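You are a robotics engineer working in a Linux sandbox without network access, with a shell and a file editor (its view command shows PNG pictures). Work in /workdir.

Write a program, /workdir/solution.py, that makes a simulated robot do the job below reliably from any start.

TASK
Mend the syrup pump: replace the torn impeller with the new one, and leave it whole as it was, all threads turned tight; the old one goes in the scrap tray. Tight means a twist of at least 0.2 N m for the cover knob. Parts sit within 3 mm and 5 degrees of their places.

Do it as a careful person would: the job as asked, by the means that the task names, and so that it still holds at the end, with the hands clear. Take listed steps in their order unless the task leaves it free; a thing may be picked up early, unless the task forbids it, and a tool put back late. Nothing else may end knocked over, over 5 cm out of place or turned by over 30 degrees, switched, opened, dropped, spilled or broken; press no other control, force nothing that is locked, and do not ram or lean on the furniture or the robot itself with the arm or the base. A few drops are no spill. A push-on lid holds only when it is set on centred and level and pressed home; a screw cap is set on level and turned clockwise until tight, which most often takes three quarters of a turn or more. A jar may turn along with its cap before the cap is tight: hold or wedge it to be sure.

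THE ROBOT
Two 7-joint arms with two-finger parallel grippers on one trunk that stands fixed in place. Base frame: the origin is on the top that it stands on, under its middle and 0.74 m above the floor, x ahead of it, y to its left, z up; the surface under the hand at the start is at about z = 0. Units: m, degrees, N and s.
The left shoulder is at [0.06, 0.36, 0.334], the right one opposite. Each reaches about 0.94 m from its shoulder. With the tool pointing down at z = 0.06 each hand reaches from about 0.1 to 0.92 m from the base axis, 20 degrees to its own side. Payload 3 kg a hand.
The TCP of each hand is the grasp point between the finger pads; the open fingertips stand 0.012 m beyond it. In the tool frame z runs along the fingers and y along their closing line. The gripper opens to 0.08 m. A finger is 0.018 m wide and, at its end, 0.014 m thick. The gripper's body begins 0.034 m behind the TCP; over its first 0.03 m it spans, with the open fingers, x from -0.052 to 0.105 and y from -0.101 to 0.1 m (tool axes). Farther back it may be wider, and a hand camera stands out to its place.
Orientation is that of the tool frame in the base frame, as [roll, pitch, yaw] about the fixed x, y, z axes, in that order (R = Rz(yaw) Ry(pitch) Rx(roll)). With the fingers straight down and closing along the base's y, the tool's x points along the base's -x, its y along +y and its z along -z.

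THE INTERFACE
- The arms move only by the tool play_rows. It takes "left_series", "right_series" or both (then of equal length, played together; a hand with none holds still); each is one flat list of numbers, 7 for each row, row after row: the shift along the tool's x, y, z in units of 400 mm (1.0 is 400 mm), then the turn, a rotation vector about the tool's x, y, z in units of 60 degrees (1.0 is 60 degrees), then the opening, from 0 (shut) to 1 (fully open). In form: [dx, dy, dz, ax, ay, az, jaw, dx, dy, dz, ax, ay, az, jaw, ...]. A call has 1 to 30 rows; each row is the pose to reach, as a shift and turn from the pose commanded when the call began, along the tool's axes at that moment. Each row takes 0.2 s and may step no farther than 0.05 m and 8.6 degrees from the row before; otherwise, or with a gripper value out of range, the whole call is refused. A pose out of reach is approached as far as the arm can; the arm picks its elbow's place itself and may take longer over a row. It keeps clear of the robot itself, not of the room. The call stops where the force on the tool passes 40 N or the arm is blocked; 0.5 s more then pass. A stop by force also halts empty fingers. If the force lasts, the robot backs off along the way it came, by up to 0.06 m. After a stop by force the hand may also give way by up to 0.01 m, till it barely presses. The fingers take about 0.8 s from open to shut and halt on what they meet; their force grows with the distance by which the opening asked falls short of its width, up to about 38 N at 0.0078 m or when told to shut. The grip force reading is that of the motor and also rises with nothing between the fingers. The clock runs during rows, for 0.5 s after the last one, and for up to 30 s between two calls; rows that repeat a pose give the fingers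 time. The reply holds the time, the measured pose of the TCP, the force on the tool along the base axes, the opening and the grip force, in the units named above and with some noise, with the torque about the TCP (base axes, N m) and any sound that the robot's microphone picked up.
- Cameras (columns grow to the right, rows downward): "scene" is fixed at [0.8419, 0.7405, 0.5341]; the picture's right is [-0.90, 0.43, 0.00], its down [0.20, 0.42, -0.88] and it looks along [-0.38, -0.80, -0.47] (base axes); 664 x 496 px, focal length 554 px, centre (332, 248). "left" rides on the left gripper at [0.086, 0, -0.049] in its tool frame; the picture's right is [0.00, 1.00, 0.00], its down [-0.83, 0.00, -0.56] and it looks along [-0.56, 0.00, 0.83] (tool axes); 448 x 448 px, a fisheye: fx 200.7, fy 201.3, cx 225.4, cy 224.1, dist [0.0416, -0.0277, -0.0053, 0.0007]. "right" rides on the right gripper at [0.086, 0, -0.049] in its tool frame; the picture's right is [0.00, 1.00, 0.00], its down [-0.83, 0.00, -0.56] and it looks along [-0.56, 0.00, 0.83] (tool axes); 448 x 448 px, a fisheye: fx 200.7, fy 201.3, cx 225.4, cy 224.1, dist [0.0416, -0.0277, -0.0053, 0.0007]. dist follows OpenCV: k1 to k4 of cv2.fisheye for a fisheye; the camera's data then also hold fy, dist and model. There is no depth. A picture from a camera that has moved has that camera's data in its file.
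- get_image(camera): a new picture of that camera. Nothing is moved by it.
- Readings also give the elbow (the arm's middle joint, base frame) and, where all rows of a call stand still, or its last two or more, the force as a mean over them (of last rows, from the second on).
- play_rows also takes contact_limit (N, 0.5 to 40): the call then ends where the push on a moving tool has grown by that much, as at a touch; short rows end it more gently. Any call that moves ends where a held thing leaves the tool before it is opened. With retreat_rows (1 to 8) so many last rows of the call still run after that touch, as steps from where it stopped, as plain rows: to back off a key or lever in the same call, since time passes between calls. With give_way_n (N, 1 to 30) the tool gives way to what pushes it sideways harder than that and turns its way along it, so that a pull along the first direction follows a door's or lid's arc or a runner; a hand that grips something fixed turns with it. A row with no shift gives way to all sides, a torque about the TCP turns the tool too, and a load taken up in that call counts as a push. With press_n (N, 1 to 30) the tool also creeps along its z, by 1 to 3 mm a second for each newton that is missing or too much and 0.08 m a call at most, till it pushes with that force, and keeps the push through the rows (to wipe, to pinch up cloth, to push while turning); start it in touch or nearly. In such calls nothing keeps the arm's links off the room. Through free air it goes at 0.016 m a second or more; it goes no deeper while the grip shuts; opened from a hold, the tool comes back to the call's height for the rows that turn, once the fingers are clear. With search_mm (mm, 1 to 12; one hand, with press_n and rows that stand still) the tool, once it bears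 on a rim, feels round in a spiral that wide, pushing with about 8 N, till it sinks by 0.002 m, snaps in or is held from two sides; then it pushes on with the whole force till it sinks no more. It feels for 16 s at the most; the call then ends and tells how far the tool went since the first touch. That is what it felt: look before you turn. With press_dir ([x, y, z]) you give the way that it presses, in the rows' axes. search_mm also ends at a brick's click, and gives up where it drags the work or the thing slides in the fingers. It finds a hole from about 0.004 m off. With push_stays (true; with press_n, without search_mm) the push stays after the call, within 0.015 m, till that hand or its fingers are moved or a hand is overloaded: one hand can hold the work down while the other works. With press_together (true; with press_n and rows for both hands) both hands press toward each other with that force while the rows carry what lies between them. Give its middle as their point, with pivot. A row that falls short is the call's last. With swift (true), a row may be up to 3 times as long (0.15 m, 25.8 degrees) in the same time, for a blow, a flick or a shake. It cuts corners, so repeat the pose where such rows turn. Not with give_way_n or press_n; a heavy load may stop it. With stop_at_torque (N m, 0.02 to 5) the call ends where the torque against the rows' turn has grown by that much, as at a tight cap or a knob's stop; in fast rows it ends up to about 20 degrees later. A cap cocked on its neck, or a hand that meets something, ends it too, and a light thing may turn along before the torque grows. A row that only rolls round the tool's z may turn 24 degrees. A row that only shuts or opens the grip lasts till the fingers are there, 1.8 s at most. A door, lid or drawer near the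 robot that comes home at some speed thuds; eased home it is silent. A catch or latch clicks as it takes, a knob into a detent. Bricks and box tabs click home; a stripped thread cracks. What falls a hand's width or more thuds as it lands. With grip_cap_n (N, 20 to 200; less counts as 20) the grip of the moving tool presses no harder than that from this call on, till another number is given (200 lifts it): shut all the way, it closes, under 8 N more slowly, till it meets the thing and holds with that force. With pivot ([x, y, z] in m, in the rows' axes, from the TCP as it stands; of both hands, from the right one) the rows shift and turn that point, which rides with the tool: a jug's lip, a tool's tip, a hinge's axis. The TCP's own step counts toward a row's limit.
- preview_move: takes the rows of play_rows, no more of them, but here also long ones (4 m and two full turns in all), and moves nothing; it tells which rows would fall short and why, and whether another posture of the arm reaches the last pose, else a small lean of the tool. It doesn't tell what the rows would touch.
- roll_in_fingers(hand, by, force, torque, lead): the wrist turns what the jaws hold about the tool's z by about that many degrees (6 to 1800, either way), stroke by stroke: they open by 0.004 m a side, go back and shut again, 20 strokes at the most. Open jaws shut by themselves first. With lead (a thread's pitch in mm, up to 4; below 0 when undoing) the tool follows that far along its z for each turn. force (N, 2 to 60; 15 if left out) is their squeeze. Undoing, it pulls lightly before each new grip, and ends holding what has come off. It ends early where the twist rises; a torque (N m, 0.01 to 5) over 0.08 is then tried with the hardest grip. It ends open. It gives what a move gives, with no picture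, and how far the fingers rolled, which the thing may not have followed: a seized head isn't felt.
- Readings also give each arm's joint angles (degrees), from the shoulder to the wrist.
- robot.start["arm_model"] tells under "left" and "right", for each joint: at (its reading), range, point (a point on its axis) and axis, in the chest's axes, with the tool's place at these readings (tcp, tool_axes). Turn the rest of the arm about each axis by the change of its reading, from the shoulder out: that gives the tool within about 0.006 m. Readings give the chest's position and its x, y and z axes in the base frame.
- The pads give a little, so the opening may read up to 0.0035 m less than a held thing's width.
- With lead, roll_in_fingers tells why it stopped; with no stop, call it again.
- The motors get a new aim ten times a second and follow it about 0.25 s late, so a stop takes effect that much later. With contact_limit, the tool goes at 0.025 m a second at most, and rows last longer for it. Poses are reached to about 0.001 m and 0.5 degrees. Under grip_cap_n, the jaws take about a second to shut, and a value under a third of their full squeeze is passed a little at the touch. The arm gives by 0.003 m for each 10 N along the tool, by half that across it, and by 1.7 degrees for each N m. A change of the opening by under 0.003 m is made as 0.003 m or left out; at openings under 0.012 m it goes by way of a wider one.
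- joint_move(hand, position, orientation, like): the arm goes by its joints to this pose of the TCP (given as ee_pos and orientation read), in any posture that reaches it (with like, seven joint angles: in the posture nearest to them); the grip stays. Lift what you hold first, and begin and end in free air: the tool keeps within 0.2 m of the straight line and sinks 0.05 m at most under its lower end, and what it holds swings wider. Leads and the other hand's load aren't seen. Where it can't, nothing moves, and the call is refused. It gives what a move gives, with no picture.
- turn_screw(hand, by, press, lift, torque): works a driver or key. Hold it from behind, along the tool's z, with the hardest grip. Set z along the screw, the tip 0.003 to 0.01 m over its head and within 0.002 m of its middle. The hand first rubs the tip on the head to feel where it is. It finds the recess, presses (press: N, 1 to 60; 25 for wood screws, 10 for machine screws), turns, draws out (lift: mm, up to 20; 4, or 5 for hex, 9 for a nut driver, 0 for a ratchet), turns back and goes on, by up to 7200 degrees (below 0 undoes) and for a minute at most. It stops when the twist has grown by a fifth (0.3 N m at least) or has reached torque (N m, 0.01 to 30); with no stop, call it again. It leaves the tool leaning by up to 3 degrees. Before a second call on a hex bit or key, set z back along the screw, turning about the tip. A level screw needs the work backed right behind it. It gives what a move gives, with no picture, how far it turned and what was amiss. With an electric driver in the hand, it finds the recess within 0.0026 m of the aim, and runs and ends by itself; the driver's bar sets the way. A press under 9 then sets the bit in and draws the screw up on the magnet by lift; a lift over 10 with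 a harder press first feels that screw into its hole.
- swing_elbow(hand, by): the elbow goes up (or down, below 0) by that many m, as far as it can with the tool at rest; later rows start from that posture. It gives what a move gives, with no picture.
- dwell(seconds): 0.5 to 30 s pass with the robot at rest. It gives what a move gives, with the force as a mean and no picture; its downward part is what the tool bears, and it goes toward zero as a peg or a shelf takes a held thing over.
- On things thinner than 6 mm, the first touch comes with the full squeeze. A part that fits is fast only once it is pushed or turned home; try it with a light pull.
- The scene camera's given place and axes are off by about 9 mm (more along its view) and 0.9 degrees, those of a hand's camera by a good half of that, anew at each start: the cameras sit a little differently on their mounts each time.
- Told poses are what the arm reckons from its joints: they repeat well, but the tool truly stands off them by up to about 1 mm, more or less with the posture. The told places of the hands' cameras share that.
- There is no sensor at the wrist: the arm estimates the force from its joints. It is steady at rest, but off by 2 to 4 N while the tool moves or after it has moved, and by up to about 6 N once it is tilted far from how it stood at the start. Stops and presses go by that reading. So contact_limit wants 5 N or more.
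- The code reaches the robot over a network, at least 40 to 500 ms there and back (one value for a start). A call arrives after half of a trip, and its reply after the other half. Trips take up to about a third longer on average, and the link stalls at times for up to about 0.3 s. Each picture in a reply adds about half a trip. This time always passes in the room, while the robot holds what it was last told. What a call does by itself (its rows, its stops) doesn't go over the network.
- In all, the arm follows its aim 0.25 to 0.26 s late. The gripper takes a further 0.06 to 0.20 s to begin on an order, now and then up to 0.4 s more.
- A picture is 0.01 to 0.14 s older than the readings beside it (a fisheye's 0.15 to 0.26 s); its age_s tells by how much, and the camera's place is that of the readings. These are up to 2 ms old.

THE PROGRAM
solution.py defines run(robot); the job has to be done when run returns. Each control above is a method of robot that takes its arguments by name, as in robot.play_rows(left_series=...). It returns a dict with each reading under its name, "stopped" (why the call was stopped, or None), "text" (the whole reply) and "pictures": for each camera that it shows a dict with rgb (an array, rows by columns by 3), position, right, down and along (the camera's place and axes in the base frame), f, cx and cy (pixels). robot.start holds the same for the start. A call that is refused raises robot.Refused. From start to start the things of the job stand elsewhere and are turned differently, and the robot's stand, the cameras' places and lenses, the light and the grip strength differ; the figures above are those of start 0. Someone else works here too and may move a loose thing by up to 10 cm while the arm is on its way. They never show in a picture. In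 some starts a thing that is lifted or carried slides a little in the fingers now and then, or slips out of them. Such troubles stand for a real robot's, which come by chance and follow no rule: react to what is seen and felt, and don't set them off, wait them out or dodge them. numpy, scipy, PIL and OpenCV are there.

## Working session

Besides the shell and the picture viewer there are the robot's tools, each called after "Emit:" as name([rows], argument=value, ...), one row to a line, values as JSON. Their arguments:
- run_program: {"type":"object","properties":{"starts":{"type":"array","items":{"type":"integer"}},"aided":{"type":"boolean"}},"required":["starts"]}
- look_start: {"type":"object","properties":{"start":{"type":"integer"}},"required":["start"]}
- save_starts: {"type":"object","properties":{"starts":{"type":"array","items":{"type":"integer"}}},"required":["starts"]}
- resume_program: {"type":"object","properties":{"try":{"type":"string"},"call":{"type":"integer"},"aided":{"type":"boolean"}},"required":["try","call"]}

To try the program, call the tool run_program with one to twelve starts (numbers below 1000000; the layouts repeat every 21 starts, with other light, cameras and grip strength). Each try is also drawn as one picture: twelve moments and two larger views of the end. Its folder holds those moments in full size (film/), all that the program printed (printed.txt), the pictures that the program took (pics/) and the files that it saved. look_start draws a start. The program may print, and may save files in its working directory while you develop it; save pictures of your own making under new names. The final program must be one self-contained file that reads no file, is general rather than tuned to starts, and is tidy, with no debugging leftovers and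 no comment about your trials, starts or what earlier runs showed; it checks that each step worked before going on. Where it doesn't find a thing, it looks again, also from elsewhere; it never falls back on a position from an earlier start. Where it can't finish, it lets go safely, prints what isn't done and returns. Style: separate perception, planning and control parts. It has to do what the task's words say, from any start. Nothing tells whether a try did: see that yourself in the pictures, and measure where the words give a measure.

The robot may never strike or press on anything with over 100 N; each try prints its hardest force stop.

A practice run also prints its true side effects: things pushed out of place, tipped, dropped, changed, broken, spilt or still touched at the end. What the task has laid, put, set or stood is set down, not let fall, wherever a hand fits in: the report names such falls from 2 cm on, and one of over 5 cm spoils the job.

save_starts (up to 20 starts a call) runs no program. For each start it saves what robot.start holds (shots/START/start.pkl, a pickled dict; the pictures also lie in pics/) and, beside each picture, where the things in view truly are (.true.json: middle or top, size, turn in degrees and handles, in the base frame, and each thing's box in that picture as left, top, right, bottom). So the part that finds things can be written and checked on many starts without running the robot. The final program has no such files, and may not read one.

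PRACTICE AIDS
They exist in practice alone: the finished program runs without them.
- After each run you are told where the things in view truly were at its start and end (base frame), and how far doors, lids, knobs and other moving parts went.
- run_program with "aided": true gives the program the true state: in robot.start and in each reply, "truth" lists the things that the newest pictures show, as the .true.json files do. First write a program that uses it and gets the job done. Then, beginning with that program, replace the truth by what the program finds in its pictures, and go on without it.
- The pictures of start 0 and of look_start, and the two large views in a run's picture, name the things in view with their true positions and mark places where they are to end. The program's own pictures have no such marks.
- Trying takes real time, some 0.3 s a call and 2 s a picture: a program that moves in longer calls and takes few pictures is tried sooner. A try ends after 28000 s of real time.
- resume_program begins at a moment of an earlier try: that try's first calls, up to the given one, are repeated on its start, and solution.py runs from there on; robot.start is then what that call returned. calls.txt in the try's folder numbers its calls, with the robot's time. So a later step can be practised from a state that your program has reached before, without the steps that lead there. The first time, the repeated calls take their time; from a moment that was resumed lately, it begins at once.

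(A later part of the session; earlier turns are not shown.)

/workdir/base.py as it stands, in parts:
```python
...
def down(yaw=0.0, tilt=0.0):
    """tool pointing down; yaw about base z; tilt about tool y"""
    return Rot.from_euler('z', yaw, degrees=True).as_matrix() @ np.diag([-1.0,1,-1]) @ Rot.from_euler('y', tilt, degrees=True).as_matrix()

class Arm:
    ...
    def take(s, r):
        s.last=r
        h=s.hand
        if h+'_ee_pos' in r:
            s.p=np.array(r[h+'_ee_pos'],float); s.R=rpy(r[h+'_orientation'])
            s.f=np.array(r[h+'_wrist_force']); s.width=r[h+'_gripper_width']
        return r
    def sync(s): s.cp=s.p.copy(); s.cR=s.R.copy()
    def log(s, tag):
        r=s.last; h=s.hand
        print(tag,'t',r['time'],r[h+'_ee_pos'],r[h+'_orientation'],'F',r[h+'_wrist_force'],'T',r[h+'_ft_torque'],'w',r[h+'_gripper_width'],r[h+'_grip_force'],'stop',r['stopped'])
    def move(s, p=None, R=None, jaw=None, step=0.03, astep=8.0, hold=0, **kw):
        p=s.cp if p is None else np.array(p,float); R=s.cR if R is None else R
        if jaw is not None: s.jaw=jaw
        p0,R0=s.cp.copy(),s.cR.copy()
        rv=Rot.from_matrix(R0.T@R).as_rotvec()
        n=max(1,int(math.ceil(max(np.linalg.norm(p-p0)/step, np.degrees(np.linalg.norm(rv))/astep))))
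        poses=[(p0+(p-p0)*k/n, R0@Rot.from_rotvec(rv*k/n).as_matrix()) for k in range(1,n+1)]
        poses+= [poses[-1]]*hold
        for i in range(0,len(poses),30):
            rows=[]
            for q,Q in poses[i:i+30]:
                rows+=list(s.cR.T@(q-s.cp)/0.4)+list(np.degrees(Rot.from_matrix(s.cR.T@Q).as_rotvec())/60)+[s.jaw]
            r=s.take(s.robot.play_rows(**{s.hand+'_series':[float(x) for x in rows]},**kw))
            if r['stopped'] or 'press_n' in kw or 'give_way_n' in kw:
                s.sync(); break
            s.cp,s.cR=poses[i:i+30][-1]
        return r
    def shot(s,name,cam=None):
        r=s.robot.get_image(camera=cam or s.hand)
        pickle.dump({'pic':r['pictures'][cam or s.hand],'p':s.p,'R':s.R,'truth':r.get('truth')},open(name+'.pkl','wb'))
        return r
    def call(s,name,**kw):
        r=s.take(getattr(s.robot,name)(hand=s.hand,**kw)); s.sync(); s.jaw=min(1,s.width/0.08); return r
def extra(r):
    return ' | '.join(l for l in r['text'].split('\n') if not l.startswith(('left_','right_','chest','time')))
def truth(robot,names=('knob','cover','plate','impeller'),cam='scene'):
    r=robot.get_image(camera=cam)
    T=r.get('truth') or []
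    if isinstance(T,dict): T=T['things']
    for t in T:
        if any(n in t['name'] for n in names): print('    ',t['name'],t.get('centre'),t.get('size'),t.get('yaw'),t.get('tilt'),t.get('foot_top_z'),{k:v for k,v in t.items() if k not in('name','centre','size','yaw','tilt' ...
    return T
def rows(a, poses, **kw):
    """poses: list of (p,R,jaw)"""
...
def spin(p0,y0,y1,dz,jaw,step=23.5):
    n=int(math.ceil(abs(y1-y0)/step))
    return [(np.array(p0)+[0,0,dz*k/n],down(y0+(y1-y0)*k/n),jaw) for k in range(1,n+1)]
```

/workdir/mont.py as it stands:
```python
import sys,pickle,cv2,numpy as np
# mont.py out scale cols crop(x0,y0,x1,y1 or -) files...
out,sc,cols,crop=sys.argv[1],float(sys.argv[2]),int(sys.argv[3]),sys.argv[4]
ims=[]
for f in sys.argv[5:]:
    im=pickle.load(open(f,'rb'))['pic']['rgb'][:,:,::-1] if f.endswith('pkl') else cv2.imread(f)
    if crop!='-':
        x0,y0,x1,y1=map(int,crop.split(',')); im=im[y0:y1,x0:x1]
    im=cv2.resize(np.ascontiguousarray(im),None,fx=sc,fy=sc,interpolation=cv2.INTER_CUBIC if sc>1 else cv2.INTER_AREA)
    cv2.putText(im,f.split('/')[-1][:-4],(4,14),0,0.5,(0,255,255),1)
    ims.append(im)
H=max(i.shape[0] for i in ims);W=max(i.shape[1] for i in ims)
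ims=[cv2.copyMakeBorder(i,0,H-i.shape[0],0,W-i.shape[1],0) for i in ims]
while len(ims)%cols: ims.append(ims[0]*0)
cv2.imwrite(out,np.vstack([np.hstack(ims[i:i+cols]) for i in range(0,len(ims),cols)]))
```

Emit:
resume_program(try="runs/006_start0", call=136, aided=true)

```text
start 0: the program ran to its end; ended at 402 s after 46 calls; force stops 3, the hardest at 54 N; side effects: pump impeller is still touched; picture: runs/007_start0/film.png
truly, at the start (base frame, m): new impeller middle [0.418, 0.157, 0.026], turned 37.0 degrees; wear plate middle [0.525, 0.02, 0.096], turned 90.0 degrees; pump cover middle [0.525, 0.02, 0.113], turned 90.0 degrees; cover knob middle [0.525, -0.026, 0.124], turned 90.0 degrees; cover knob middle [0.525, 0.066, 0.124], turned 90.0 degrees; scrap tray top [0.535, 0.3, 0.012], turned 90.0 degrees; scrap tray middle [0.535, 0.3, 0.02], turned 90.0 degrees; stapler arm middle [0.34, 0.659, 0.201], turned to -0.0 degrees (shut 0.0, open 9.0); stapler middle [0.34, 0.66, 0.176], turned -100.0 degrees; tape dispenser middle [0.55, 0.65, 0.196], turned -90.0 degrees; syrup pump middle [0.525, 0.02, 0.062], turned 90.0 degrees; syrup pump board middle [0.535, 0.02, 0.008], turned 90.0 degrees; syrup pump leaflet middle [0.179, 0.063, 0.133], turned 90.0 degrees
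truly, at the end (base frame, m): new impeller middle [0.525, 0.019, 0.11], turned 30.0 degrees; wear plate middle [0.53, -0.18, 0.019], turned 90.0 degrees; pump cover middle [0.625, -0.18, 0.028], turned 90.0 degrees; cover knob middle [0.5, -0.1, 0.024], turned 180.0 degrees; cover knob middle [0.581, -0.1, 0.024], turned -180.0 degrees; torn impeller middle [0.524, 0.217, 0.021], turned -7.0 degrees; scrap tray top [0.535, 0.301, 0.012], turned 90.0 degrees; syrup pump middle [0.538, 0.003, 0.062], turned 80.0 degrees; syrup pump board middle [0.535, 0.019, 0.008], turned 90.0 degrees; scrap tray middle [0.535, 0.301, 0.02], turned 90.0 degrees; syrup pump leaflet middle [0.179, 0.063, 0.133], turned 90.0 degrees; stapler arm middle [0.34, 0.659, 0.201], turned to -0.0 degrees (shut 0.0, open 9.0); stapler middle [0.34, 0.66, 0.176], turned -100.0 degrees; tape dispenser middle [0.55, 0.65, 0.196], turned -90.0 degrees
truly, parts that move: stapler arm turns from 0 (shut) to 9 (open) degrees: -0 at the start, -0 to -0 on the way, -0 at the end
at t 360.3 [0.5243, 0.0208, 0.105] [179.7, 0.2, -90.1] F [-2.3, 0.9, 0.0] T [-0.22, 0.02, 0.03] w 0.04 0.2 stop None
shut t 361.3 [0.5246, 0.0207, 0.105] [179.7, 0.2, -90.1] F [0.8, 0.6, 0.2] T [-0.16, 0.1, 0.06] w 0.0182 37.8 stop None
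lift t 362.6 [0.5245, 0.0207, 0.105] [179.7, 0.2, -90.1] F [4.6, 4.3, -13.5] T [-0.07, 0.01, 0.05] w 0.0182 38.2 stop None
lift t 364.8 [0.5252, 0.0205, 0.1493] [179.7, 0.2, -90.1] F [-2.7, 2.2, -0.6] T [-0.38, -0.03, 0.03] w 0.0182 37.7 stop None
     torn impeller [0.525, 0.02, 0.134] [0.042, 0.037, 0.036] 90.0 1 [0.116, 0.153] {}
tray t 370.6 [0.5323, 0.2399, 0.1997] [179.9, -0.1, -170.0] F [-1.3, -0.4, 2.4] T [-0.11, -0.08, -0.01] w 0.0182 37.9 stop None
[19.4, 65.2, 61.7, 62.3, -54.4, 79.2, 61.9] right hand out of reach, approached as far as the arm can: row 5 (row 5: the arm would meet the other arm; short by 0.009 m and 1.0 degrees) | right joints allow a turn about the tool's z of: [0.0, -270.0]
tray t 372.2 [0.5325, 0.2407, 0.0635] [179.6, 0.0, -169.9] F [-4.7, -5.5, 17.2] T [-0.1, -0.13, 0.26] w 0.0182 38.0 stop None
touch t 373.4 [0.5325, 0.2412, 0.0639] [179.5, 0.0, -169.9] F [-1.7, 0.8, 2.6] T [-0.22, -0.17, 0.2] w 0.0182 37.9 stop stopped in row 3 (right hand): the force on the tool changed by as much as was asked; the commanded pose now lies on the row's line, as far along as the tool got
     torn impeller [0.523, 0.216, 0.021] [0.042, 0.037, 0.036] -13.0 100 [-0.009, 0.05] {}
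at t 391.8 [0.4181, 0.1579, 0.0428] [-180.0, 0.0, -83.3] F [-1.1, -0.3, 1.0] T [0.05, -0.02, 0.03] w 0.04 0.1 stop None
shut t 393.1 [0.4181, 0.1577, 0.0432] [179.9, 0.0, -83.2] F [-1.4, -0.9, 3.5] T [0.07, -0.02, 0.06] w 0.016 38.0 stop None
     new impeller [0.418, 0.156, 0.184] [0.042, 0.037, 0.036] 37.0 0 [0.166, 0.202] {}
     new impeller [0.525, 0.019, 0.119] [0.042, 0.037, 0.036] 30.0 0 [0.101, 0.137] {}
ins t 400.3 [0.5249, 0.0204, 0.1271] [-180.0, 0.0, -90.0] F [-1.8, -0.5, 5.8] T [-0.33, 0.08, 0.12] w 0.0161 38.0 stop None
ins t 401.5 [0.5249, 0.0206, 0.127] [-179.9, 0.1, -90.0] F [-1.0, 0.0, 1.8] T [-0.16, 0.01, 0.21] w 0.0161 38.2 stop stopped in row 4 (right hand): the force on the tool changed by as much as was asked; the commanded pose now lies on the row's line, as far along as the tool got
     new impeller [0.525, 0.019, 0.11] [0.042, 0.037, 0.036] 30.0 0 [0.092, 0.128] {}
```

```bash
cd /workdir; cat runs/007_start0/printed.txt | cut -c1-140; tail -2 runs/007_start0/calls.txt; cd runs/007_start0; python3 ../../mont.py ../../v/a.png 2.2 4 120,170,330,370 g1.pkl g3.pkl g4.pkl g5.pkl g6.pkl h2.pkl h4.pkl h5.pkl
```

```text
at t 360.3 [0.5243, 0.0208, 0.105] [179.7, 0.2, -90.1] F [-2.3, 0.9, 0.0] T [-0.22, 0.02, 0.03] w 0.04 0.2 stop None
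shut t 361.3 [0.5246, 0.0207, 0.105] [179.7, 0.2, -90.1] F [0.8, 0.6, 0.2] T [-0.16, 0.1, 0.06] w 0.0182 37.8 stop None
lift t 362.6 [0.5245, 0.0207, 0.105] [179.7, 0.2, -90.1] F [4.6, 4.3, -13.5] T [-0.07, 0.01, 0.05] w 0.0182 38.2 stop None
lift t 364.8 [0.5252, 0.0205, 0.1493] [179.7, 0.2, -90.1] F [-2.7, 2.2, -0.6] T [-0.38, -0.03, 0.03] w 0.0182 37.7 stop None
     torn impeller [0.525, 0.02, 0.134] [0.042, 0.037, 0.036] 90.0 1 [0.116, 0.153] {}
tray t 370.6 [0.5323, 0.2399, 0.1997] [179.9, -0.1, -170.0] F [-1.3, -0.4, 2.4] T [-0.11, -0.08, -0.01] w 0.0182 37.9 stop None
[19.4, 65.2, 61.7, 62.3, -54.4, 79.2, 61.9] right hand out of reach, approached as far as the arm can: row 5 (row 5: the arm would meet the 
tray t 372.2 [0.5325, 0.2407, 0.0635] [179.6, 0.0, -169.9] F [-4.7, -5.5, 17.2] T [-0.1, -0.13, 0.26] w 0.0182 38.0 stop None
touch t 373.4 [0.5325, 0.2412, 0.0639] [179.5, 0.0, -169.9] F [-1.7, 0.8, 2.6] T [-0.22, -0.17, 0.2] w 0.0182 37.9 stop stopped in row 3 (ri
     torn impeller [0.523, 0.216, 0.021] [0.042, 0.037, 0.036] -13.0 100 [-0.009, 0.05] {}
at t 391.8 [0.4181, 0.1579, 0.0428] [-180.0, 0.0, -83.3] F [-1.1, -0.3, 1.0] T [0.05, -0.02, 0.03] w 0.04 0.1 stop None
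shut t 393.1 [0.4181, 0.1577, 0.0432] [179.9, 0.0, -83.2] F [-1.4, -0.9, 3.5] T [0.07, -0.02, 0.06] w 0.016 38.0 stop None
     new impeller [0.418, 0.156, 0.184] [0.042, 0.037, 0.036] 37.0 0 [0.166, 0.202] {}
     new impeller [0.525, 0.019, 0.119] [0.042, 0.037, 0.036] 30.0 0 [0.101, 0.137] {}
ins t 400.3 [0.5249, 0.0204, 0.1271] [-180.0, 0.0, -90.0] F [-1.8, -0.5, 5.8] T [-0.33, 0.08, 0.12] w 0.0161 38.0 stop None
ins t 401.5 [0.5249, 0.0206, 0.127] [-179.9, 0.1, -90.0] F [-1.0, 0.0, 1.8] T [-0.16, 0.01, 0.21] w 0.0161 38.2 stop stopped in row 4 (right
     new impeller [0.525, 0.019, 0.11] [0.042, 0.037, 0.036] 30.0 0 [0.092, 0.128] {}
181 401.6 s get_image
182 401.6 s get_image
```

View /workdir/v/a.png

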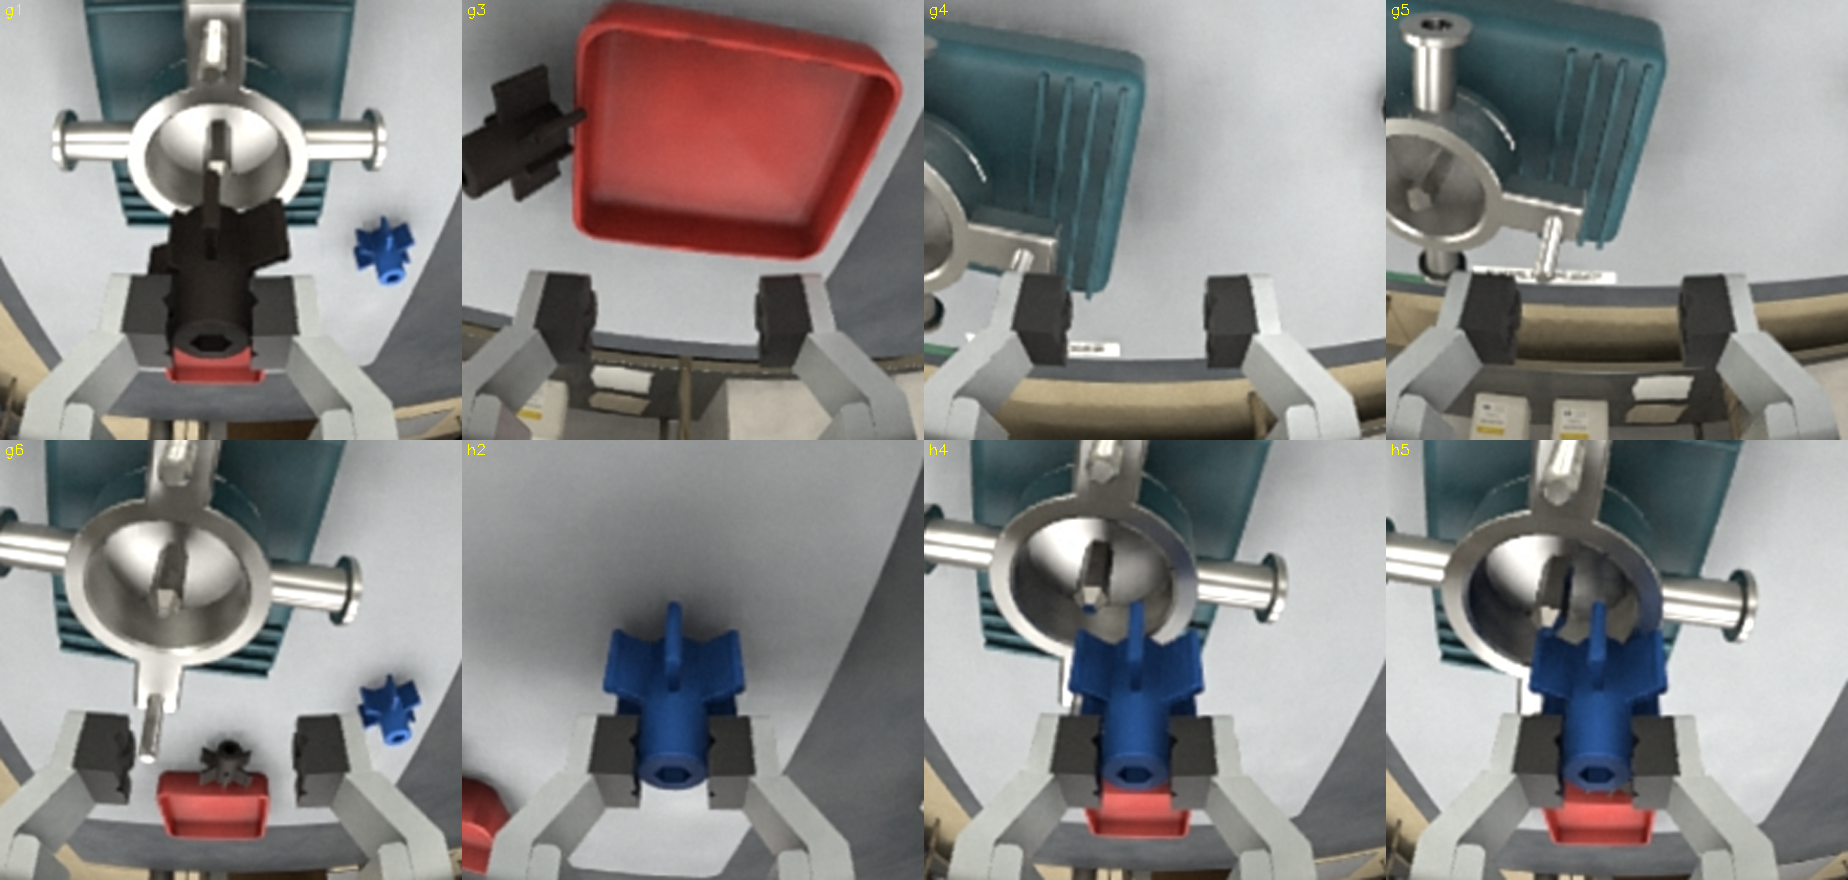

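```bash
cd /workdir
python3 - <<'E'
s=open('/workdir/base.py').read()
s=s.replace("if r['stopped'] or 'press_n' in kw or 'give_way_n' in kw:\n                s.sync(); break","if 'out of reach' in r['text']: print('SHORT',r['text'].split('out of reach')[1][:200]); raise SystemExit\n            if r['stopped'] or 'press_n' in kw or 'give_way_n' in kw:\n                s.sync(); break")
open('/workdir/base.py','w').write(s)
E
cat > e1.py <<'E'
def run(robot):
    b=Arm(robot,'right'); b.jaw=1; a=Arm(robot,'left')
    P=np.array([0.525,0.02,0.0])
    b.move(P+[0,0,0.2],down(90)); b.move([0.5,-0.33,0.25],down(90))
    a.move(P+[0,0,0.25],down(-90),jaw=0.5); print(a.last['left_joint angles'],extra(a.last))
    a.move(P+[0,0,0.15]); a.shot('g0')
    a.move(P+[0,0,0.106],step=0.01,hold=1); a.log('at')
    a.move(jaw=0); a.log('shut')
    for z in (0.110,0.113,0.116,0.12):
        a.move(P+[0,0,z],step=0.002); a.log('lift')
    a.move(P+[0,0,0.15],step=0.005); a.log('lift'); a.shot('g1'); truth(robot,('torn','syrup pump'))
    a.move(P+[0,0,0.17])
    T=np.array([0.535,0.3,0])
    a.move(T+[0,0,0.17]); a.move(T+[0,0,0.055]); a.log('tray'); a.shot('g2')
    a.move(T+[0,0,0.04],step=0.002,contact_limit=5); a.log('touch')
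    a.move(jaw=0.5); a.move(T+[0,0,0.1]); a.shot('g3'); truth(robot,('torn',))
    a.move(T+[0,0,0.17])
    a.move(P+[0,0,0.17],down(0))
    a.move(P+[0.04,0,0.135],down(0,25)); a.shot('g4')
    a.move(P+[0.0,0,0.135],down(0)); a.shot('g5')
    a.move(P+[0.0,0,0.135],down(-90)); a.shot('g6')
    a.move(P+[0.0,0,0.17],down(-90))
    N=np.array([0.418,0.157,0]); g=-83
    a.move(N+[0,0,0.17],down(g)); a.move(N+[0,0,0.1]); a.shot('h0')
    a.move(N+[0,0,0.042],step=0.01,hold=1); a.log('at'); a.shot('h1')
    a.move(jaw=0); a.log('shut'); a.shot('h2')
    a.move(N+[0,0,0.17]); a.shot('h3'); truth(robot,('new',))
    a.move(P+[0,0,0.17],down(-90)); a.move(P+[0,0,0.14],hold=2); a.shot('h4'); truth(robot,('new',))
    for z in (0.132,0.126,0.12,0.114,0.108,0.104,0.101):
        r=a.move(P+[0,0,z],step=0.002,contact_limit=25); a.log('ins'); 
        if r['stopped']: break
    a.shot('h5'); truth(robot,('new','syrup pump'))
    a.move(jaw=0.5); a.move(P+[0,0,0.15]); a.shot('h6'); truth(robot,('new',))
    a.move(P+[0,0,0.25]); a.move([0.45,0.36,0.33])
E
cat base.py e1.py > solution.py
```

```text
(no output)
```

Emit:
resume_program(try="runs/006_start0", call=136, aided=true)

```text
start 0: the program ran to its end; ended at 422 s after 61 calls; force stops 0; side effects: none; picture: runs/008_start0/film.png
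truly, at the start (base frame, m): new impeller middle [0.418, 0.157, 0.026], turned 37.0 degrees; wear plate middle [0.525, 0.02, 0.096], turned 90.0 degrees; pump cover middle [0.525, 0.02, 0.113], turned 90.0 degrees; cover knob middle [0.525, -0.026, 0.124], turned 90.0 degrees; cover knob middle [0.525, 0.066, 0.124], turned 90.0 degrees; scrap tray top [0.535, 0.3, 0.012], turned 90.0 degrees; scrap tray middle [0.535, 0.3, 0.02], turned 90.0 degrees; stapler arm middle [0.34, 0.659, 0.201], turned to -0.0 degrees (shut 0.0, open 9.0); stapler middle [0.34, 0.66, 0.176], turned -100.0 degrees; tape dispenser middle [0.55, 0.65, 0.196], turned -90.0 degrees; syrup pump middle [0.525, 0.02, 0.062], turned 90.0 degrees; syrup pump board middle [0.535, 0.02, 0.008], turned 90.0 degrees; syrup pump leaflet middle [0.179, 0.063, 0.133], turned 90.0 degrees
truly, at the end (base frame, m): new impeller middle [0.525, 0.02, 0.096], turned 30.0 degrees; wear plate middle [0.53, -0.18, 0.019], turned 90.0 degrees; pump cover middle [0.625, -0.18, 0.028], turned 90.0 degrees; cover knob middle [0.5, -0.1, 0.024], turned 180.0 degrees; cover knob middle [0.58, -0.1, 0.024], turned -180.0 degrees; torn impeller middle [0.535, 0.299, 0.03], turned 90.0 degrees; scrap tray top [0.535, 0.3, 0.012], turned 90.0 degrees; cheesecloth middle [0.27, -0.409, 0.028], its own corners [[0.286, -0.39, 0.009], [0.327, -0.301, 0.005], [0.294, -0.473, 0.03], [0.23, -0.557, 0.001]], 21% lying open; scrap tray middle [0.535, 0.3, 0.02], turned 90.0 degrees; tape dispenser middle [0.55, 0.65, 0.196], turned -90.0 degrees; syrup pump middle [0.525, 0.02, 0.062], turned 90.0 degrees; syrup pump board middle [0.535, 0.02, 0.008], turned 90.0 degrees
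truly, parts that move: stapler arm turns from 0 (shut) to 9 (open) degrees: -0 at the start, -0 to -0 on the way, -0 at the end
, 0.036] 90.0 2 [0.115, 0.152] {}
     syrup pump [0.525, 0.02, 0.062] [0.15, 0.11, 0.108] 90.0 0 [0.008, 0.116] {}
     syrup pump board [0.535, 0.02, 0.008] [0.72, 0.33, 0.015] 90.0 0 [0.0, 0.015] {}
     syrup pump leaflet [0.179, 0.063, 0.133] [0.42, 0.193, 0.265] 90.0 0 [0.0, 0.265] {}
tray t 379.8 [0.5349, 0.2998, 0.0552] [180.0, 0.1, 90.0] F [-0.4, -1.3, -0.6] T [0.21, -0.19, -0.12] w 0.0182 37.6 stop None
touch t 381.7 [0.535, 0.2998, 0.0473] [-179.9, 0.1, 90.0] F [-0.9, -1.0, 0.2] T [0.27, -0.21, -0.07] w 0.0182 38.0 stop stopped in row 6 (left hand): the force on the tool changed by as much as was asked; the commanded pose now lies on the row's line, as far along as the tool got
     torn impeller [0.535, 0.299, 0.03] [0.042, 0.037, 0.036] 90.0 0 [0.012, 0.048] {}
at t 399.9 [0.4178, 0.1567, 0.0411] [179.8, 0.0, 97.0] F [-0.8, 0.3, -1.0] T [0.03, -0.16, -0.06] w 0.0402 0.1 stop None
shut t 401.1 [0.4178, 0.1567, 0.0414] [179.8, 0.0, 97.0] F [-0.6, 0.3, -0.3] T [0.02, -0.2, -0.12] w 0.0161 38.1 stop None
     new impeller [0.418, 0.157, 0.154] [0.042, 0.037, 0.036] 37.0 1 [0.136, 0.173] {}
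     new impeller [0.525, 0.02, 0.124] [0.042, 0.037, 0.036] 30.0 1 [0.105, 0.142] {}
ins t 407.5 [0.5255, 0.0202, 0.1311] [179.9, -0.1, 90.1] F [-1.1, -1.6, -0.9] T [0.31, -0.24, -0.14] w 0.0161 37.8 stop None
ins t 408.9 [0.5258, 0.0197, 0.1275] [-179.7, -0.1, 90.2] F [-1.8, 0.6, 5.5] T [0.13, -0.36, -0.08] w 0.0166 37.9 stop None
ins t 410.2 [0.5255, 0.0197, 0.1238] [179.9, -0.1, 90.1] F [-2.6, 1.1, 8.5] T [0.19, -0.15, -0.15] w 0.0181 38.1 stop None
ins t 411.3 [0.5256, 0.0197, 0.1212] [179.8, -0.1, 90.2] F [-4.5, 2.2, 16.5] T [0.27, -0.15, -0.15] w 0.0183 37.6 stop None
ins t 412.7 [0.5255, 0.0193, 0.1181] [179.8, -0.1, 90.1] F [-7.2, 4.0, 23.8] T [0.36, -0.12, -0.13] w 0.0183 37.6 stop None
ins t 413.8 [0.5252, 0.0193, 0.1143] [179.7, -0.1, 90.1] F [-6.1, 4.0, 23.9] T [0.38, -0.01, -0.09] w 0.0183 37.8 stop None
ins t 414.8 [0.5253, 0.0192, 0.1107] [179.7, -0.1, 90.1] F [-5.9, 4.2, 23.7] T [0.39, -0.01, -0.15] w 0.0183 37.7 stop None
     new impeller [0.525, 0.02, 0.096] [0.042, 0.037, 0.036] 30.0 1 [0.078, 0.115] {}
     syrup pump [0.525, 0.02, 0.062] [0.15, 0.11, 0.108] 90.0 0 [0.008, 0.116] {}
     syrup pump board [0.535, 0.02, 0.007] [0.72, 0.33, 0.015] 90.0 0 [0.0, 0.015] {}
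     syrup pump leaflet [0.179, 0.063, 0.133] [0.42, 0.193, 0.265] 90.0 0 [0.0, 0.265] {}
     new impeller [0.525, 0.02, 0.096] [0.042, 0.037, 0.036] 30.0 1 [0.078, 0.115] {}
```

```bash
cd /workdir; head -12 runs/008_start0/printed.txt | cut -c1-140; tail -2 runs/008_start0/calls.txt; cd runs/008_start0; python3 ../../mont.py ../../v/a.png 2.2 4 120,170,330,370 g4.pkl g6.pkl h4.pkl h6.pkl
```

```text
[25.2, 10.3, 11.4, 118.2, -2.9, 52.0, -51.8] left joints allow a turn about the tool's z of: [160.0, -170.0]
at t 368.0 [0.5254, 0.0197, 0.1061] [180.0, -0.2, 90.2] F [-0.3, 0.1, -0.3] T [0.14, -0.21, 0.03] w 0.04 0.1 stop None
shut t 369.1 [0.5252, 0.0197, 0.1062] [180.0, -0.3, 90.2] F [-1.4, 0.2, 0.2] T [0.19, -0.21, 0.01] w 0.0181 38.0 stop None
lift t 370.3 [0.5252, 0.0197, 0.1062] [180.0, -0.2, 90.2] F [2.9, -2.7, -10.0] T [0.14, -0.25, 0.01] w 0.0181 37.8 stop None
lift t 371.2 [0.5249, 0.0199, 0.1066] [180.0, -0.2, 90.2] F [4.0, -3.7, -15.5] T [0.12, -0.3, 0.01] w 0.0181 38.7 stop None
lift t 372.2 [0.5249, 0.0199, 0.1066] [-179.9, -0.2, 90.2] F [4.1, -4.0, -20.0] T [0.07, -0.38, 0.01] w 0.0181 38.0 stop None
lift t 373.1 [0.5244, 0.0202, 0.1101] [-179.9, -0.3, 90.1] F [5.6, -5.1, -23.3] T [0.05, -0.32, -0.08] w 0.0181 38.1 stop None
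lift t 374.9 [0.5249, 0.0197, 0.1501] [-180.0, -0.2, 90.2] F [-0.4, -1.0, -0.9] T [0.25, -0.11, -0.03] w 0.0182 38.7 stop None
     torn impeller [0.525, 0.019, 0.133] [0.042, 0.037, 0.036] 90.0 2 [0.115, 0.152] {}
     syrup pump [0.525, 0.02, 0.062] [0.15, 0.11, 0.108] 90.0 0 [0.008, 0.116] {}
     syrup pump board [0.535, 0.02, 0.008] [0.72, 0.33, 0.015] 90.0 0 [0.0, 0.015] {}
     syrup pump leaflet [0.179, 0.063, 0.133] [0.42, 0.193, 0.265] 90.0 0 [0.0, 0.265] {}
196 419.0 s play_rows
197 421.9 s play_rows
```

View /workdir/v/a.png

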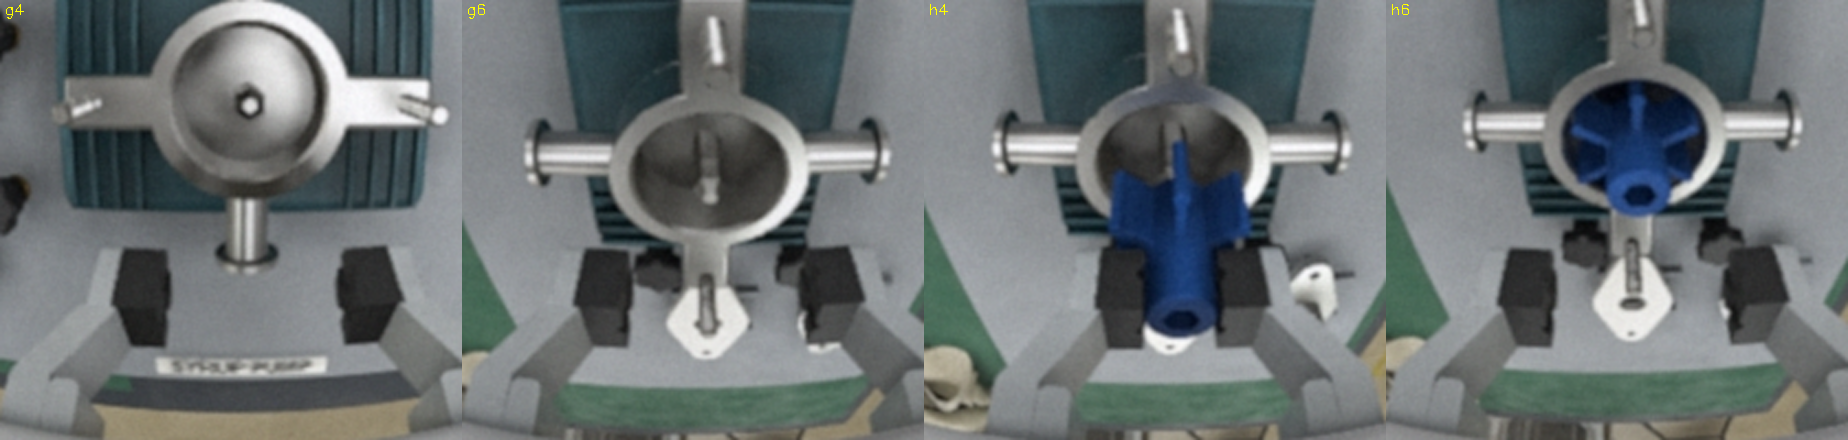

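```bash
cd /workdir; cat > e1.py <<'E'
def run(robot):
    a=Arm(robot,'right'); a.jaw=0.5
    P=np.array([0.525,0.02,0.0])
    a.move(P+[0,0,0.22],down(90)); a.move(P+[0,0,0.111],step=0.02,hold=1); a.move(jaw=0); a.log('shut')
    r=a.move(hold=14,press_n=30); a.log('press'); print(extra(r)); truth(robot,('new',))
    r=a.move(hold=9,press_n=30); a.log('press'); print(extra(r)); truth(robot,('new',))
    a.move(jaw=0.5); a.log('open'); a.move(P+[0,0,0.16],down(90),jaw=1); a.shot('i0')
    C=np.array([0.53,-0.18,0])
    a.move(C+[0,0,0.16]); a.move(C+[0,0,0.07]); a.shot('i1'); a.move(C+[0,0,0.026],step=0.01,hold=1); a.move(jaw=0); a.log('shut')
    a.move(C+[0,0,0.16]); a.move(P+[0,0,0.16]); a.move(P+[0,0,0.13],hold=1); a.shot('i2'); truth(robot,('plate',))
    r=a.move(P+[0,0,0.098],step=0.002,contact_limit=6); a.log('ins'); truth(robot,('plate',)); a.shot('i3')
    a.move(jaw=1); a.move(P+[0,0,0.16],down(90)); a.shot('i4')
    C=np.array([0.625,-0.18,0])
    a.move(C+[0,0,0.16],jaw=0.65); a.move(C+[0,0,0.08]); a.shot('i5'); a.move(C+[0,0,0.038],step=0.01,hold=1); a.move(jaw=0); a.log('shut')
    a.move(C+[0,0,0.17]); a.move(P+[0,0,0.17]); a.move(P+[0,0,0.142],hold=1); a.shot('i6'); truth(robot,('pump cover',))
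    r=a.move(P+[0,0,0.118],step=0.002,contact_limit=6); a.log('ins'); truth(robot,('pump cover',)); a.shot('i7')
    a.move(jaw=0.65); a.move(P+[0,0,0.18],down(90))
    C=np.array([0.5,-0.1,0]); K=P+[0,-0.046,0]
    a.move(C+[0,0,0.18],jaw=0.55); a.move(C+[0,0,0.08]); a.shot('j0'); a.move(C+[0,0,0.039],step=0.01,hold=1); a.move(jaw=0); a.log('shut')
    a.move(C+[0,0,0.18]); a.move(K+[0,0,0.18],down(180)); a.move(K+[0,0,0.153],hold=1); a.shot('j1'); truth(robot,('knob',))
    a.move(None,down(240))
    r=a.move(K+[0,0,0.14],step=0.002,contact_limit=5); a.log('touch'); truth(robot,('knob',)); a.shot('j2')
    p=a.p.copy(); z=p[2]
    for i in range(2):
        r=rows(a,spin(a.cp,240,-60,0,0),press_n=5); a.log('turn'); print(extra(r)); truth(robot,('knob',))
        p=np.array([K[0],K[1],a.p[2]])
        r=rows(a,[(p+[0,0,0.003],down(-60),0)]); a.log('pull')
        r=rows(a,[(p,down(-60),0),(p,down(-60),0.5)]+spin(p,-60,240,0,0.5)); a.log('back')
        r=rows(a,[(p,down(240),0)]); a.log('shut')
E
cat base.py e1.py > solution.py
```

```text
(no output)
```

Emit:
resume_program(try="runs/008_start0", call=197, aided=true)

```text
start 0: the program ran to its end; ended at 505 s after 65 calls; force stops 1, the hardest at 45 N; side effects: pump knob is still touched; picture: runs/009_start0/film.png
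truly, at the start (base frame, m): new impeller middle [0.418, 0.157, 0.026], turned 37.0 degrees; wear plate middle [0.525, 0.02, 0.096], turned 90.0 degrees; pump cover middle [0.525, 0.02, 0.113], turned 90.0 degrees; cover knob middle [0.525, -0.026, 0.124], turned 90.0 degrees; cover knob middle [0.525, 0.066, 0.124], turned 90.0 degrees; scrap tray top [0.535, 0.3, 0.012], turned 90.0 degrees; scrap tray middle [0.535, 0.3, 0.02], turned 90.0 degrees; stapler arm middle [0.34, 0.659, 0.201], turned to -0.0 degrees (shut 0.0, open 9.0); stapler middle [0.34, 0.66, 0.176], turned -100.0 degrees; tape dispenser middle [0.55, 0.65, 0.196], turned -90.0 degrees; syrup pump middle [0.525, 0.02, 0.062], turned 90.0 degrees; syrup pump board middle [0.535, 0.02, 0.008], turned 90.0 degrees; syrup pump leaflet middle [0.179, 0.063, 0.133], turned 90.0 degrees
truly, at the end (base frame, m): new impeller middle [0.525, 0.02, 0.09], turned 30.0 degrees; wear plate middle [0.525, 0.021, 0.096], turned 90.0 degrees; pump cover middle [0.524, 0.02, 0.113], turned 90.0 degrees; cover knob middle [0.525, -0.026, 0.128], turned 89.0 degrees; cover knob middle [0.58, -0.1, 0.024], turned -180.0 degrees; torn impeller middle [0.535, 0.299, 0.03], turned 90.0 degrees; scrap tray top [0.535, 0.3, 0.012], turned 90.0 degrees; syrup pump middle [0.525, 0.02, 0.062], turned 90.0 degrees; syrup pump board middle [0.535, 0.02, 0.008], turned 90.0 degrees; scrap tray middle [0.535, 0.3, 0.02], turned 90.0 degrees; stapler arm middle [0.34, 0.659, 0.201], turned to -0.0 degrees (shut 0.0, open 9.0); stapler middle [0.34, 0.66, 0.176], turned -100.0 degrees; tape dispenser middle [0.55, 0.65, 0.196], turned -90.0 degrees; syrup pump leaflet middle [0.179, 0.063, 0.133], turned 90.0 degrees
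truly, parts that move: stapler arm turns from 0 (shut) to 9 (open) degrees: -0 at the start, -0 to -0 on the way, -0 at the end
hand): the force on the tool changed by as much as was asked; the commanded pose now lies on the row's line, as far along as the tool got
     pump cover [0.526, 0.02, 0.128] [0.116, 0.058, 0.026] 93.0 1 [0.114, 0.142] {}
shut t 475.4 [0.4991, -0.0995, 0.0394] [179.9, 0.1, -90.1] F [-0.1, 0.3, 2.9] T [-0.1, 0.16, 0.19] w 0.0264 38.1 stop None
     cover knob [0.525, -0.025, 0.138] [0.028, 0.028, 0.032] -90.0 1 [0.122, 0.154] {}
     cover knob [0.58, -0.1, 0.024] [0.028, 0.028, 0.032] -180.0 0 [0.008, 0.04] {}
touch t 485.1 [0.5245, -0.0264, 0.1454] [179.8, 0.0, 59.7] F [-1.2, 0.8, 2.7] T [-0.31, -0.1, 0.03] w 0.0263 37.8 stop stopped in row 6 (right hand): the force on the tool changed by as much as was asked; the commanded pose now lies on the row's line, as far along as the tool got
     cover knob [0.525, -0.026, 0.13] [0.028, 0.028, 0.032] -30.0 0 [0.114, 0.146] {}
     cover knob [0.58, -0.1, 0.024] [0.028, 0.028, 0.032] -180.0 0 [0.008, 0.04] {}
turn t 489.4 [0.5251, -0.0262, 0.1446] [179.9, -0.2, 119.8] F [0.3, -3.1, 6.6] T [-0.31, -0.08, 0.27] w 0.0263 38.3 stop None
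right joints allow a turn about the tool's z of: [20.0, -340.0] | stops so far: 1, the hardest at 45 N
     cover knob [0.525, -0.026, 0.129] [0.028, 0.028, 0.032] 30.0 0 [0.113, 0.145] {}
     cover knob [0.58, -0.1, 0.024] [0.028, 0.028, 0.032] -180.0 0 [0.008, 0.04] {}
pull t 490.2 [0.5251, -0.0261, 0.1446] [179.9, 0.0, 119.8] F [0.3, -3.7, 1.1] T [-0.1, -0.19, 0.23] w 0.0263 37.3 stop None
back t 494.0 [0.5241, -0.0251, 0.1433] [179.9, 0.2, 61.0] F [-0.2, 1.8, 2.0] T [-0.32, 0.05, 0.16] w 0.0403 0.0 stop None
shut t 495.1 [0.525, -0.0256, 0.1434] [179.8, 0.2, 60.3] F [2.8, -2.7, 0.8] T [0.01, 0.05, 0.11] w 0.0265 38.2 stop None
turn t 499.3 [0.5246, -0.0257, 0.1425] [180.0, 0.0, 120.3] F [1.1, -1.2, 5.2] T [-0.04, -0.09, 0.18] w 0.0265 37.9 stop None
right joints allow a turn about the tool's z of: [60.0, -340.0] | stops so far: 1, the hardest at 45 N
     cover knob [0.525, -0.026, 0.128] [0.028, 0.028, 0.032] 90.0 0 [0.112, 0.144] {}
     cover knob [0.58, -0.1, 0.024] [0.028, 0.028, 0.032] -180.0 0 [0.008, 0.04] {}
pull t 500.2 [0.5246, -0.0257, 0.1426] [179.9, 0.0, 120.0] F [0.5, 1.6, -1.3] T [-0.21, -0.08, 0.13] w 0.0265 37.7 stop None
back t 503.9 [0.5244, -0.026, 0.1409] [-179.9, 0.1, 60.6] F [0.5, -0.7, 2.4] T [-0.1, 0.29, 0.19] w 0.0406 0.0 stop None
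shut t 505.1 [0.5247, -0.0261, 0.1409] [180.0, 0.2, 60.3] F [0.2, -1.1, 1.3] T [-0.18, 0.04, 0.04] w 0.0265 38.2 stop None
```

```bash
cd /workdir; head -22 runs/009_start0/printed.txt | cut -c1-180; tail -2 runs/009_start0/calls.txt; cd runs/009_start0; python3 ../../mont.py ../../v/a.png 2.2 4 120,150,330,370 i2.pkl i6.pkl j1.pkl j2.pkl
```

```text
shut t 428.7 [0.5245, 0.0197, 0.1115] [-179.8, -0.1, -90.0] F [2.5, 3.3, 1.6] T [-0.29, 0.09, 0.08] w 0.0181 38.2 stop None
press t 432.2 [0.5251, 0.0207, 0.1049] [-179.7, -0.1, -89.9] F [-6.3, -2.1, 30.5] T [-0.5, 0.22, 0.0] w 0.0182 38.0 stop None
right joints allow a turn about the tool's z of: [200.0, -200.0]
     new impeller [0.525, 0.02, 0.09] [0.042, 0.037, 0.036] 30.0 0 [0.072, 0.108] {}
press t 434.9 [0.5251, 0.0207, 0.1049] [-179.7, -0.1, -89.9] F [-6.1, -2.1, 30.5] T [-0.48, 0.27, 0.03] w 0.0182 37.6 stop None
right joints allow a turn about the tool's z of: [200.0, -200.0]
     new impeller [0.525, 0.02, 0.09] [0.042, 0.037, 0.036] 30.0 0 [0.072, 0.108] {}
open t 437.3 [0.5255, 0.0213, 0.1044] [179.9, 0.2, -89.9] F [-2.7, -0.1, 1.0] T [-0.17, -0.24, 0.09] w 0.0402 0.0 stop None
shut t 444.2 [0.5328, -0.1807, 0.0204] [-180.0, 0.1, -90.1] F [-1.9, 0.3, 2.2] T [-0.33, -0.1, 0.08] w 0.0572 37.9 stop stopped in row 1 (right hand): the force on the tool passed 
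     wear plate [0.525, 0.021, 0.125] [0.116, 0.058, 0.008] 90.0 1 [0.12, 0.13] {}
ins t 452.5 [0.5248, 0.0198, 0.1045] [-179.9, 0.1, -90.0] F [1.0, -1.8, 3.2] T [0.12, 0.13, 0.21] w 0.0572 37.5 stop stopped in row 16 (right hand): the force on the tool changed b
     wear plate [0.525, 0.021, 0.099] [0.116, 0.058, 0.008] 90.0 1 [0.095, 0.104] {}
shut t 461.1 [0.6248, -0.1799, 0.0369] [179.9, 0.0, -90.1] F [0.0, 0.3, 1.0] T [-0.03, -0.01, -0.01] w 0.0319 38.0 stop None
     pump cover [0.525, 0.02, 0.131] [0.116, 0.058, 0.026] 93.0 0 [0.118, 0.144] {}
ins t 467.3 [0.526, 0.0196, 0.1386] [179.9, 0.1, -90.1] F [-0.4, 0.7, -1.5] T [-0.15, -0.04, 0.03] w 0.0317 37.7 stop stopped in row 4 (right hand): the force on the tool changed b
     pump cover [0.526, 0.02, 0.128] [0.116, 0.058, 0.026] 93.0 1 [0.114, 0.142] {}
shut t 475.4 [0.4991, -0.0995, 0.0394] [179.9, 0.1, -90.1] F [-0.1, 0.3, 2.9] T [-0.1, 0.16, 0.19] w 0.0264 38.1 stop None
     cover knob [0.525, -0.025, 0.138] [0.028, 0.028, 0.032] -90.0 1 [0.122, 0.154] {}
     cover knob [0.58, -0.1, 0.024] [0.028, 0.028, 0.032] -180.0 0 [0.008, 0.04] {}
touch t 485.1 [0.5245, -0.0264, 0.1454] [179.8, 0.0, 59.7] F [-1.2, 0.8, 2.7] T [-0.31, -0.1, 0.03] w 0.0263 37.8 stop stopped in row 6 (right hand): the force on the tool changed 
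     cover knob [0.525, -0.026, 0.13] [0.028, 0.028, 0.032] -30.0 0 [0.114, 0.146] {}
     cover knob [0.58, -0.1, 0.024] [0.028, 0.028, 0.032] -180.0 0 [0.008, 0.04] {}
261 503.9 s play_rows
262 505.1 s play_rows
```

View /workdir/v/a.png

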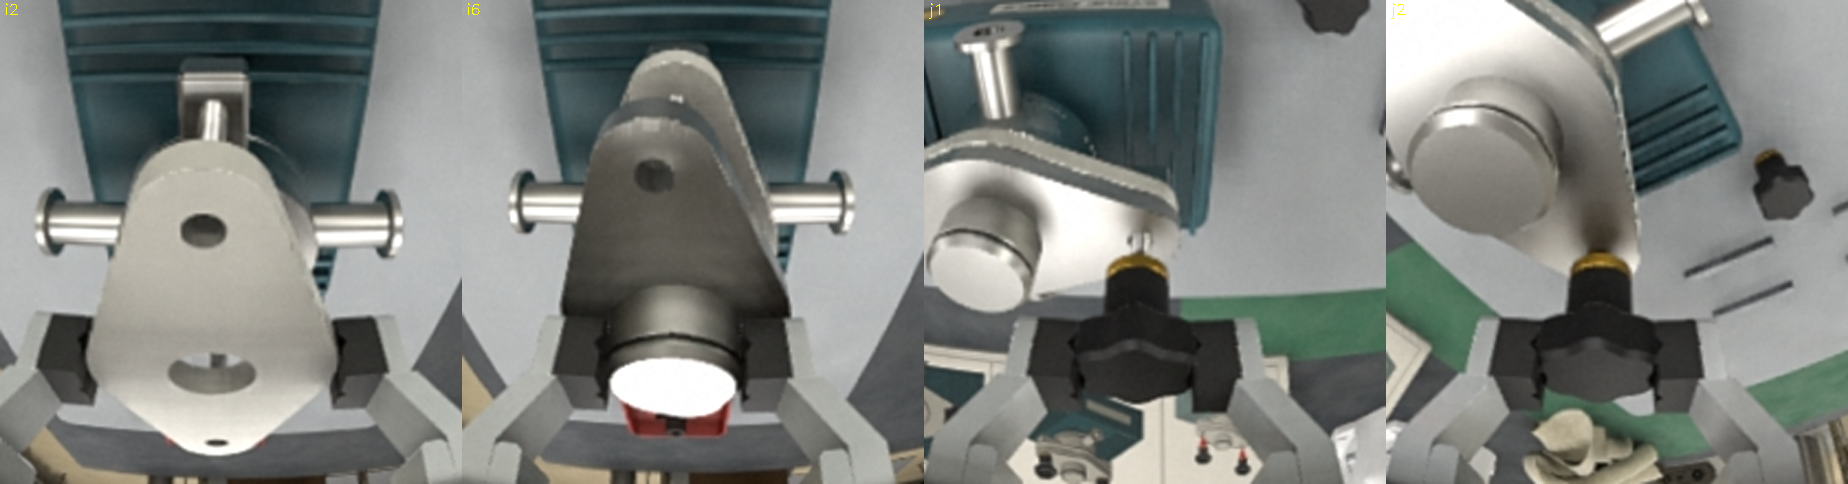

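```bash
cd /workdir
cat > e1.py <<'E'
def run(robot):
    a=Arm(robot,'right'); a.jaw=0
    P=np.array([0.525,0.02,0.0]); K=P+[0,-0.046,0]
    z=a.p[2]
    for i in range(8):
        p=K+[0,0,z]
        r=rows(a,spin(p,240,-60,-0.00083,0),stop_at_torque=0.2); a.log('turn'); print(extra(r)); truth(robot,('knob','syrup pump'))
        if r['stopped']: break
        z-=0.00083; p=K+[0,0,z]
        r=rows(a,[(p,down(-60),0.5),(p,down(-60),0.5)]+spin(p,-60,240,0,0.5)); 
        r=rows(a,[(p,down(240),0)]); a.log('shut')
    r=a.take(robot.dwell(seconds=1)); a.log('dwell')
    r=a.move(jaw=0.5); a.log('open'); truth(robot,('knob','syrup pump'))
    r=a.call('roll_in_fingers',by=120,lead=1.0,force=30,torque=0.35); a.log('roll'); print(extra(r)); truth(robot,('knob','syrup pump'))
    r=a.call('roll_in_fingers',by=120,lead=1.0,force=30,torque=0.35); a.log('roll'); print(extra(r)); truth(robot,('knob','syrup pump'))
    a.move(jaw=0); a.log('shut')
    R=a.cR
    for k in range(1,9):
        a.move(None,R@Rot.from_euler('z',0.5*k,degrees=True).as_matrix(),hold=1); a.log('twist')
    truth(robot,('knob','syrup pump'))
E
sed -i "s/if any(n in t\['name'\] for n in names)/if any(n in t['name'] for n in names) and 'board' not in t['name'] and 'leaflet' not in t['name']/" base.py
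cat base.py e1.py > solution.py
```

```text
(no output)
```

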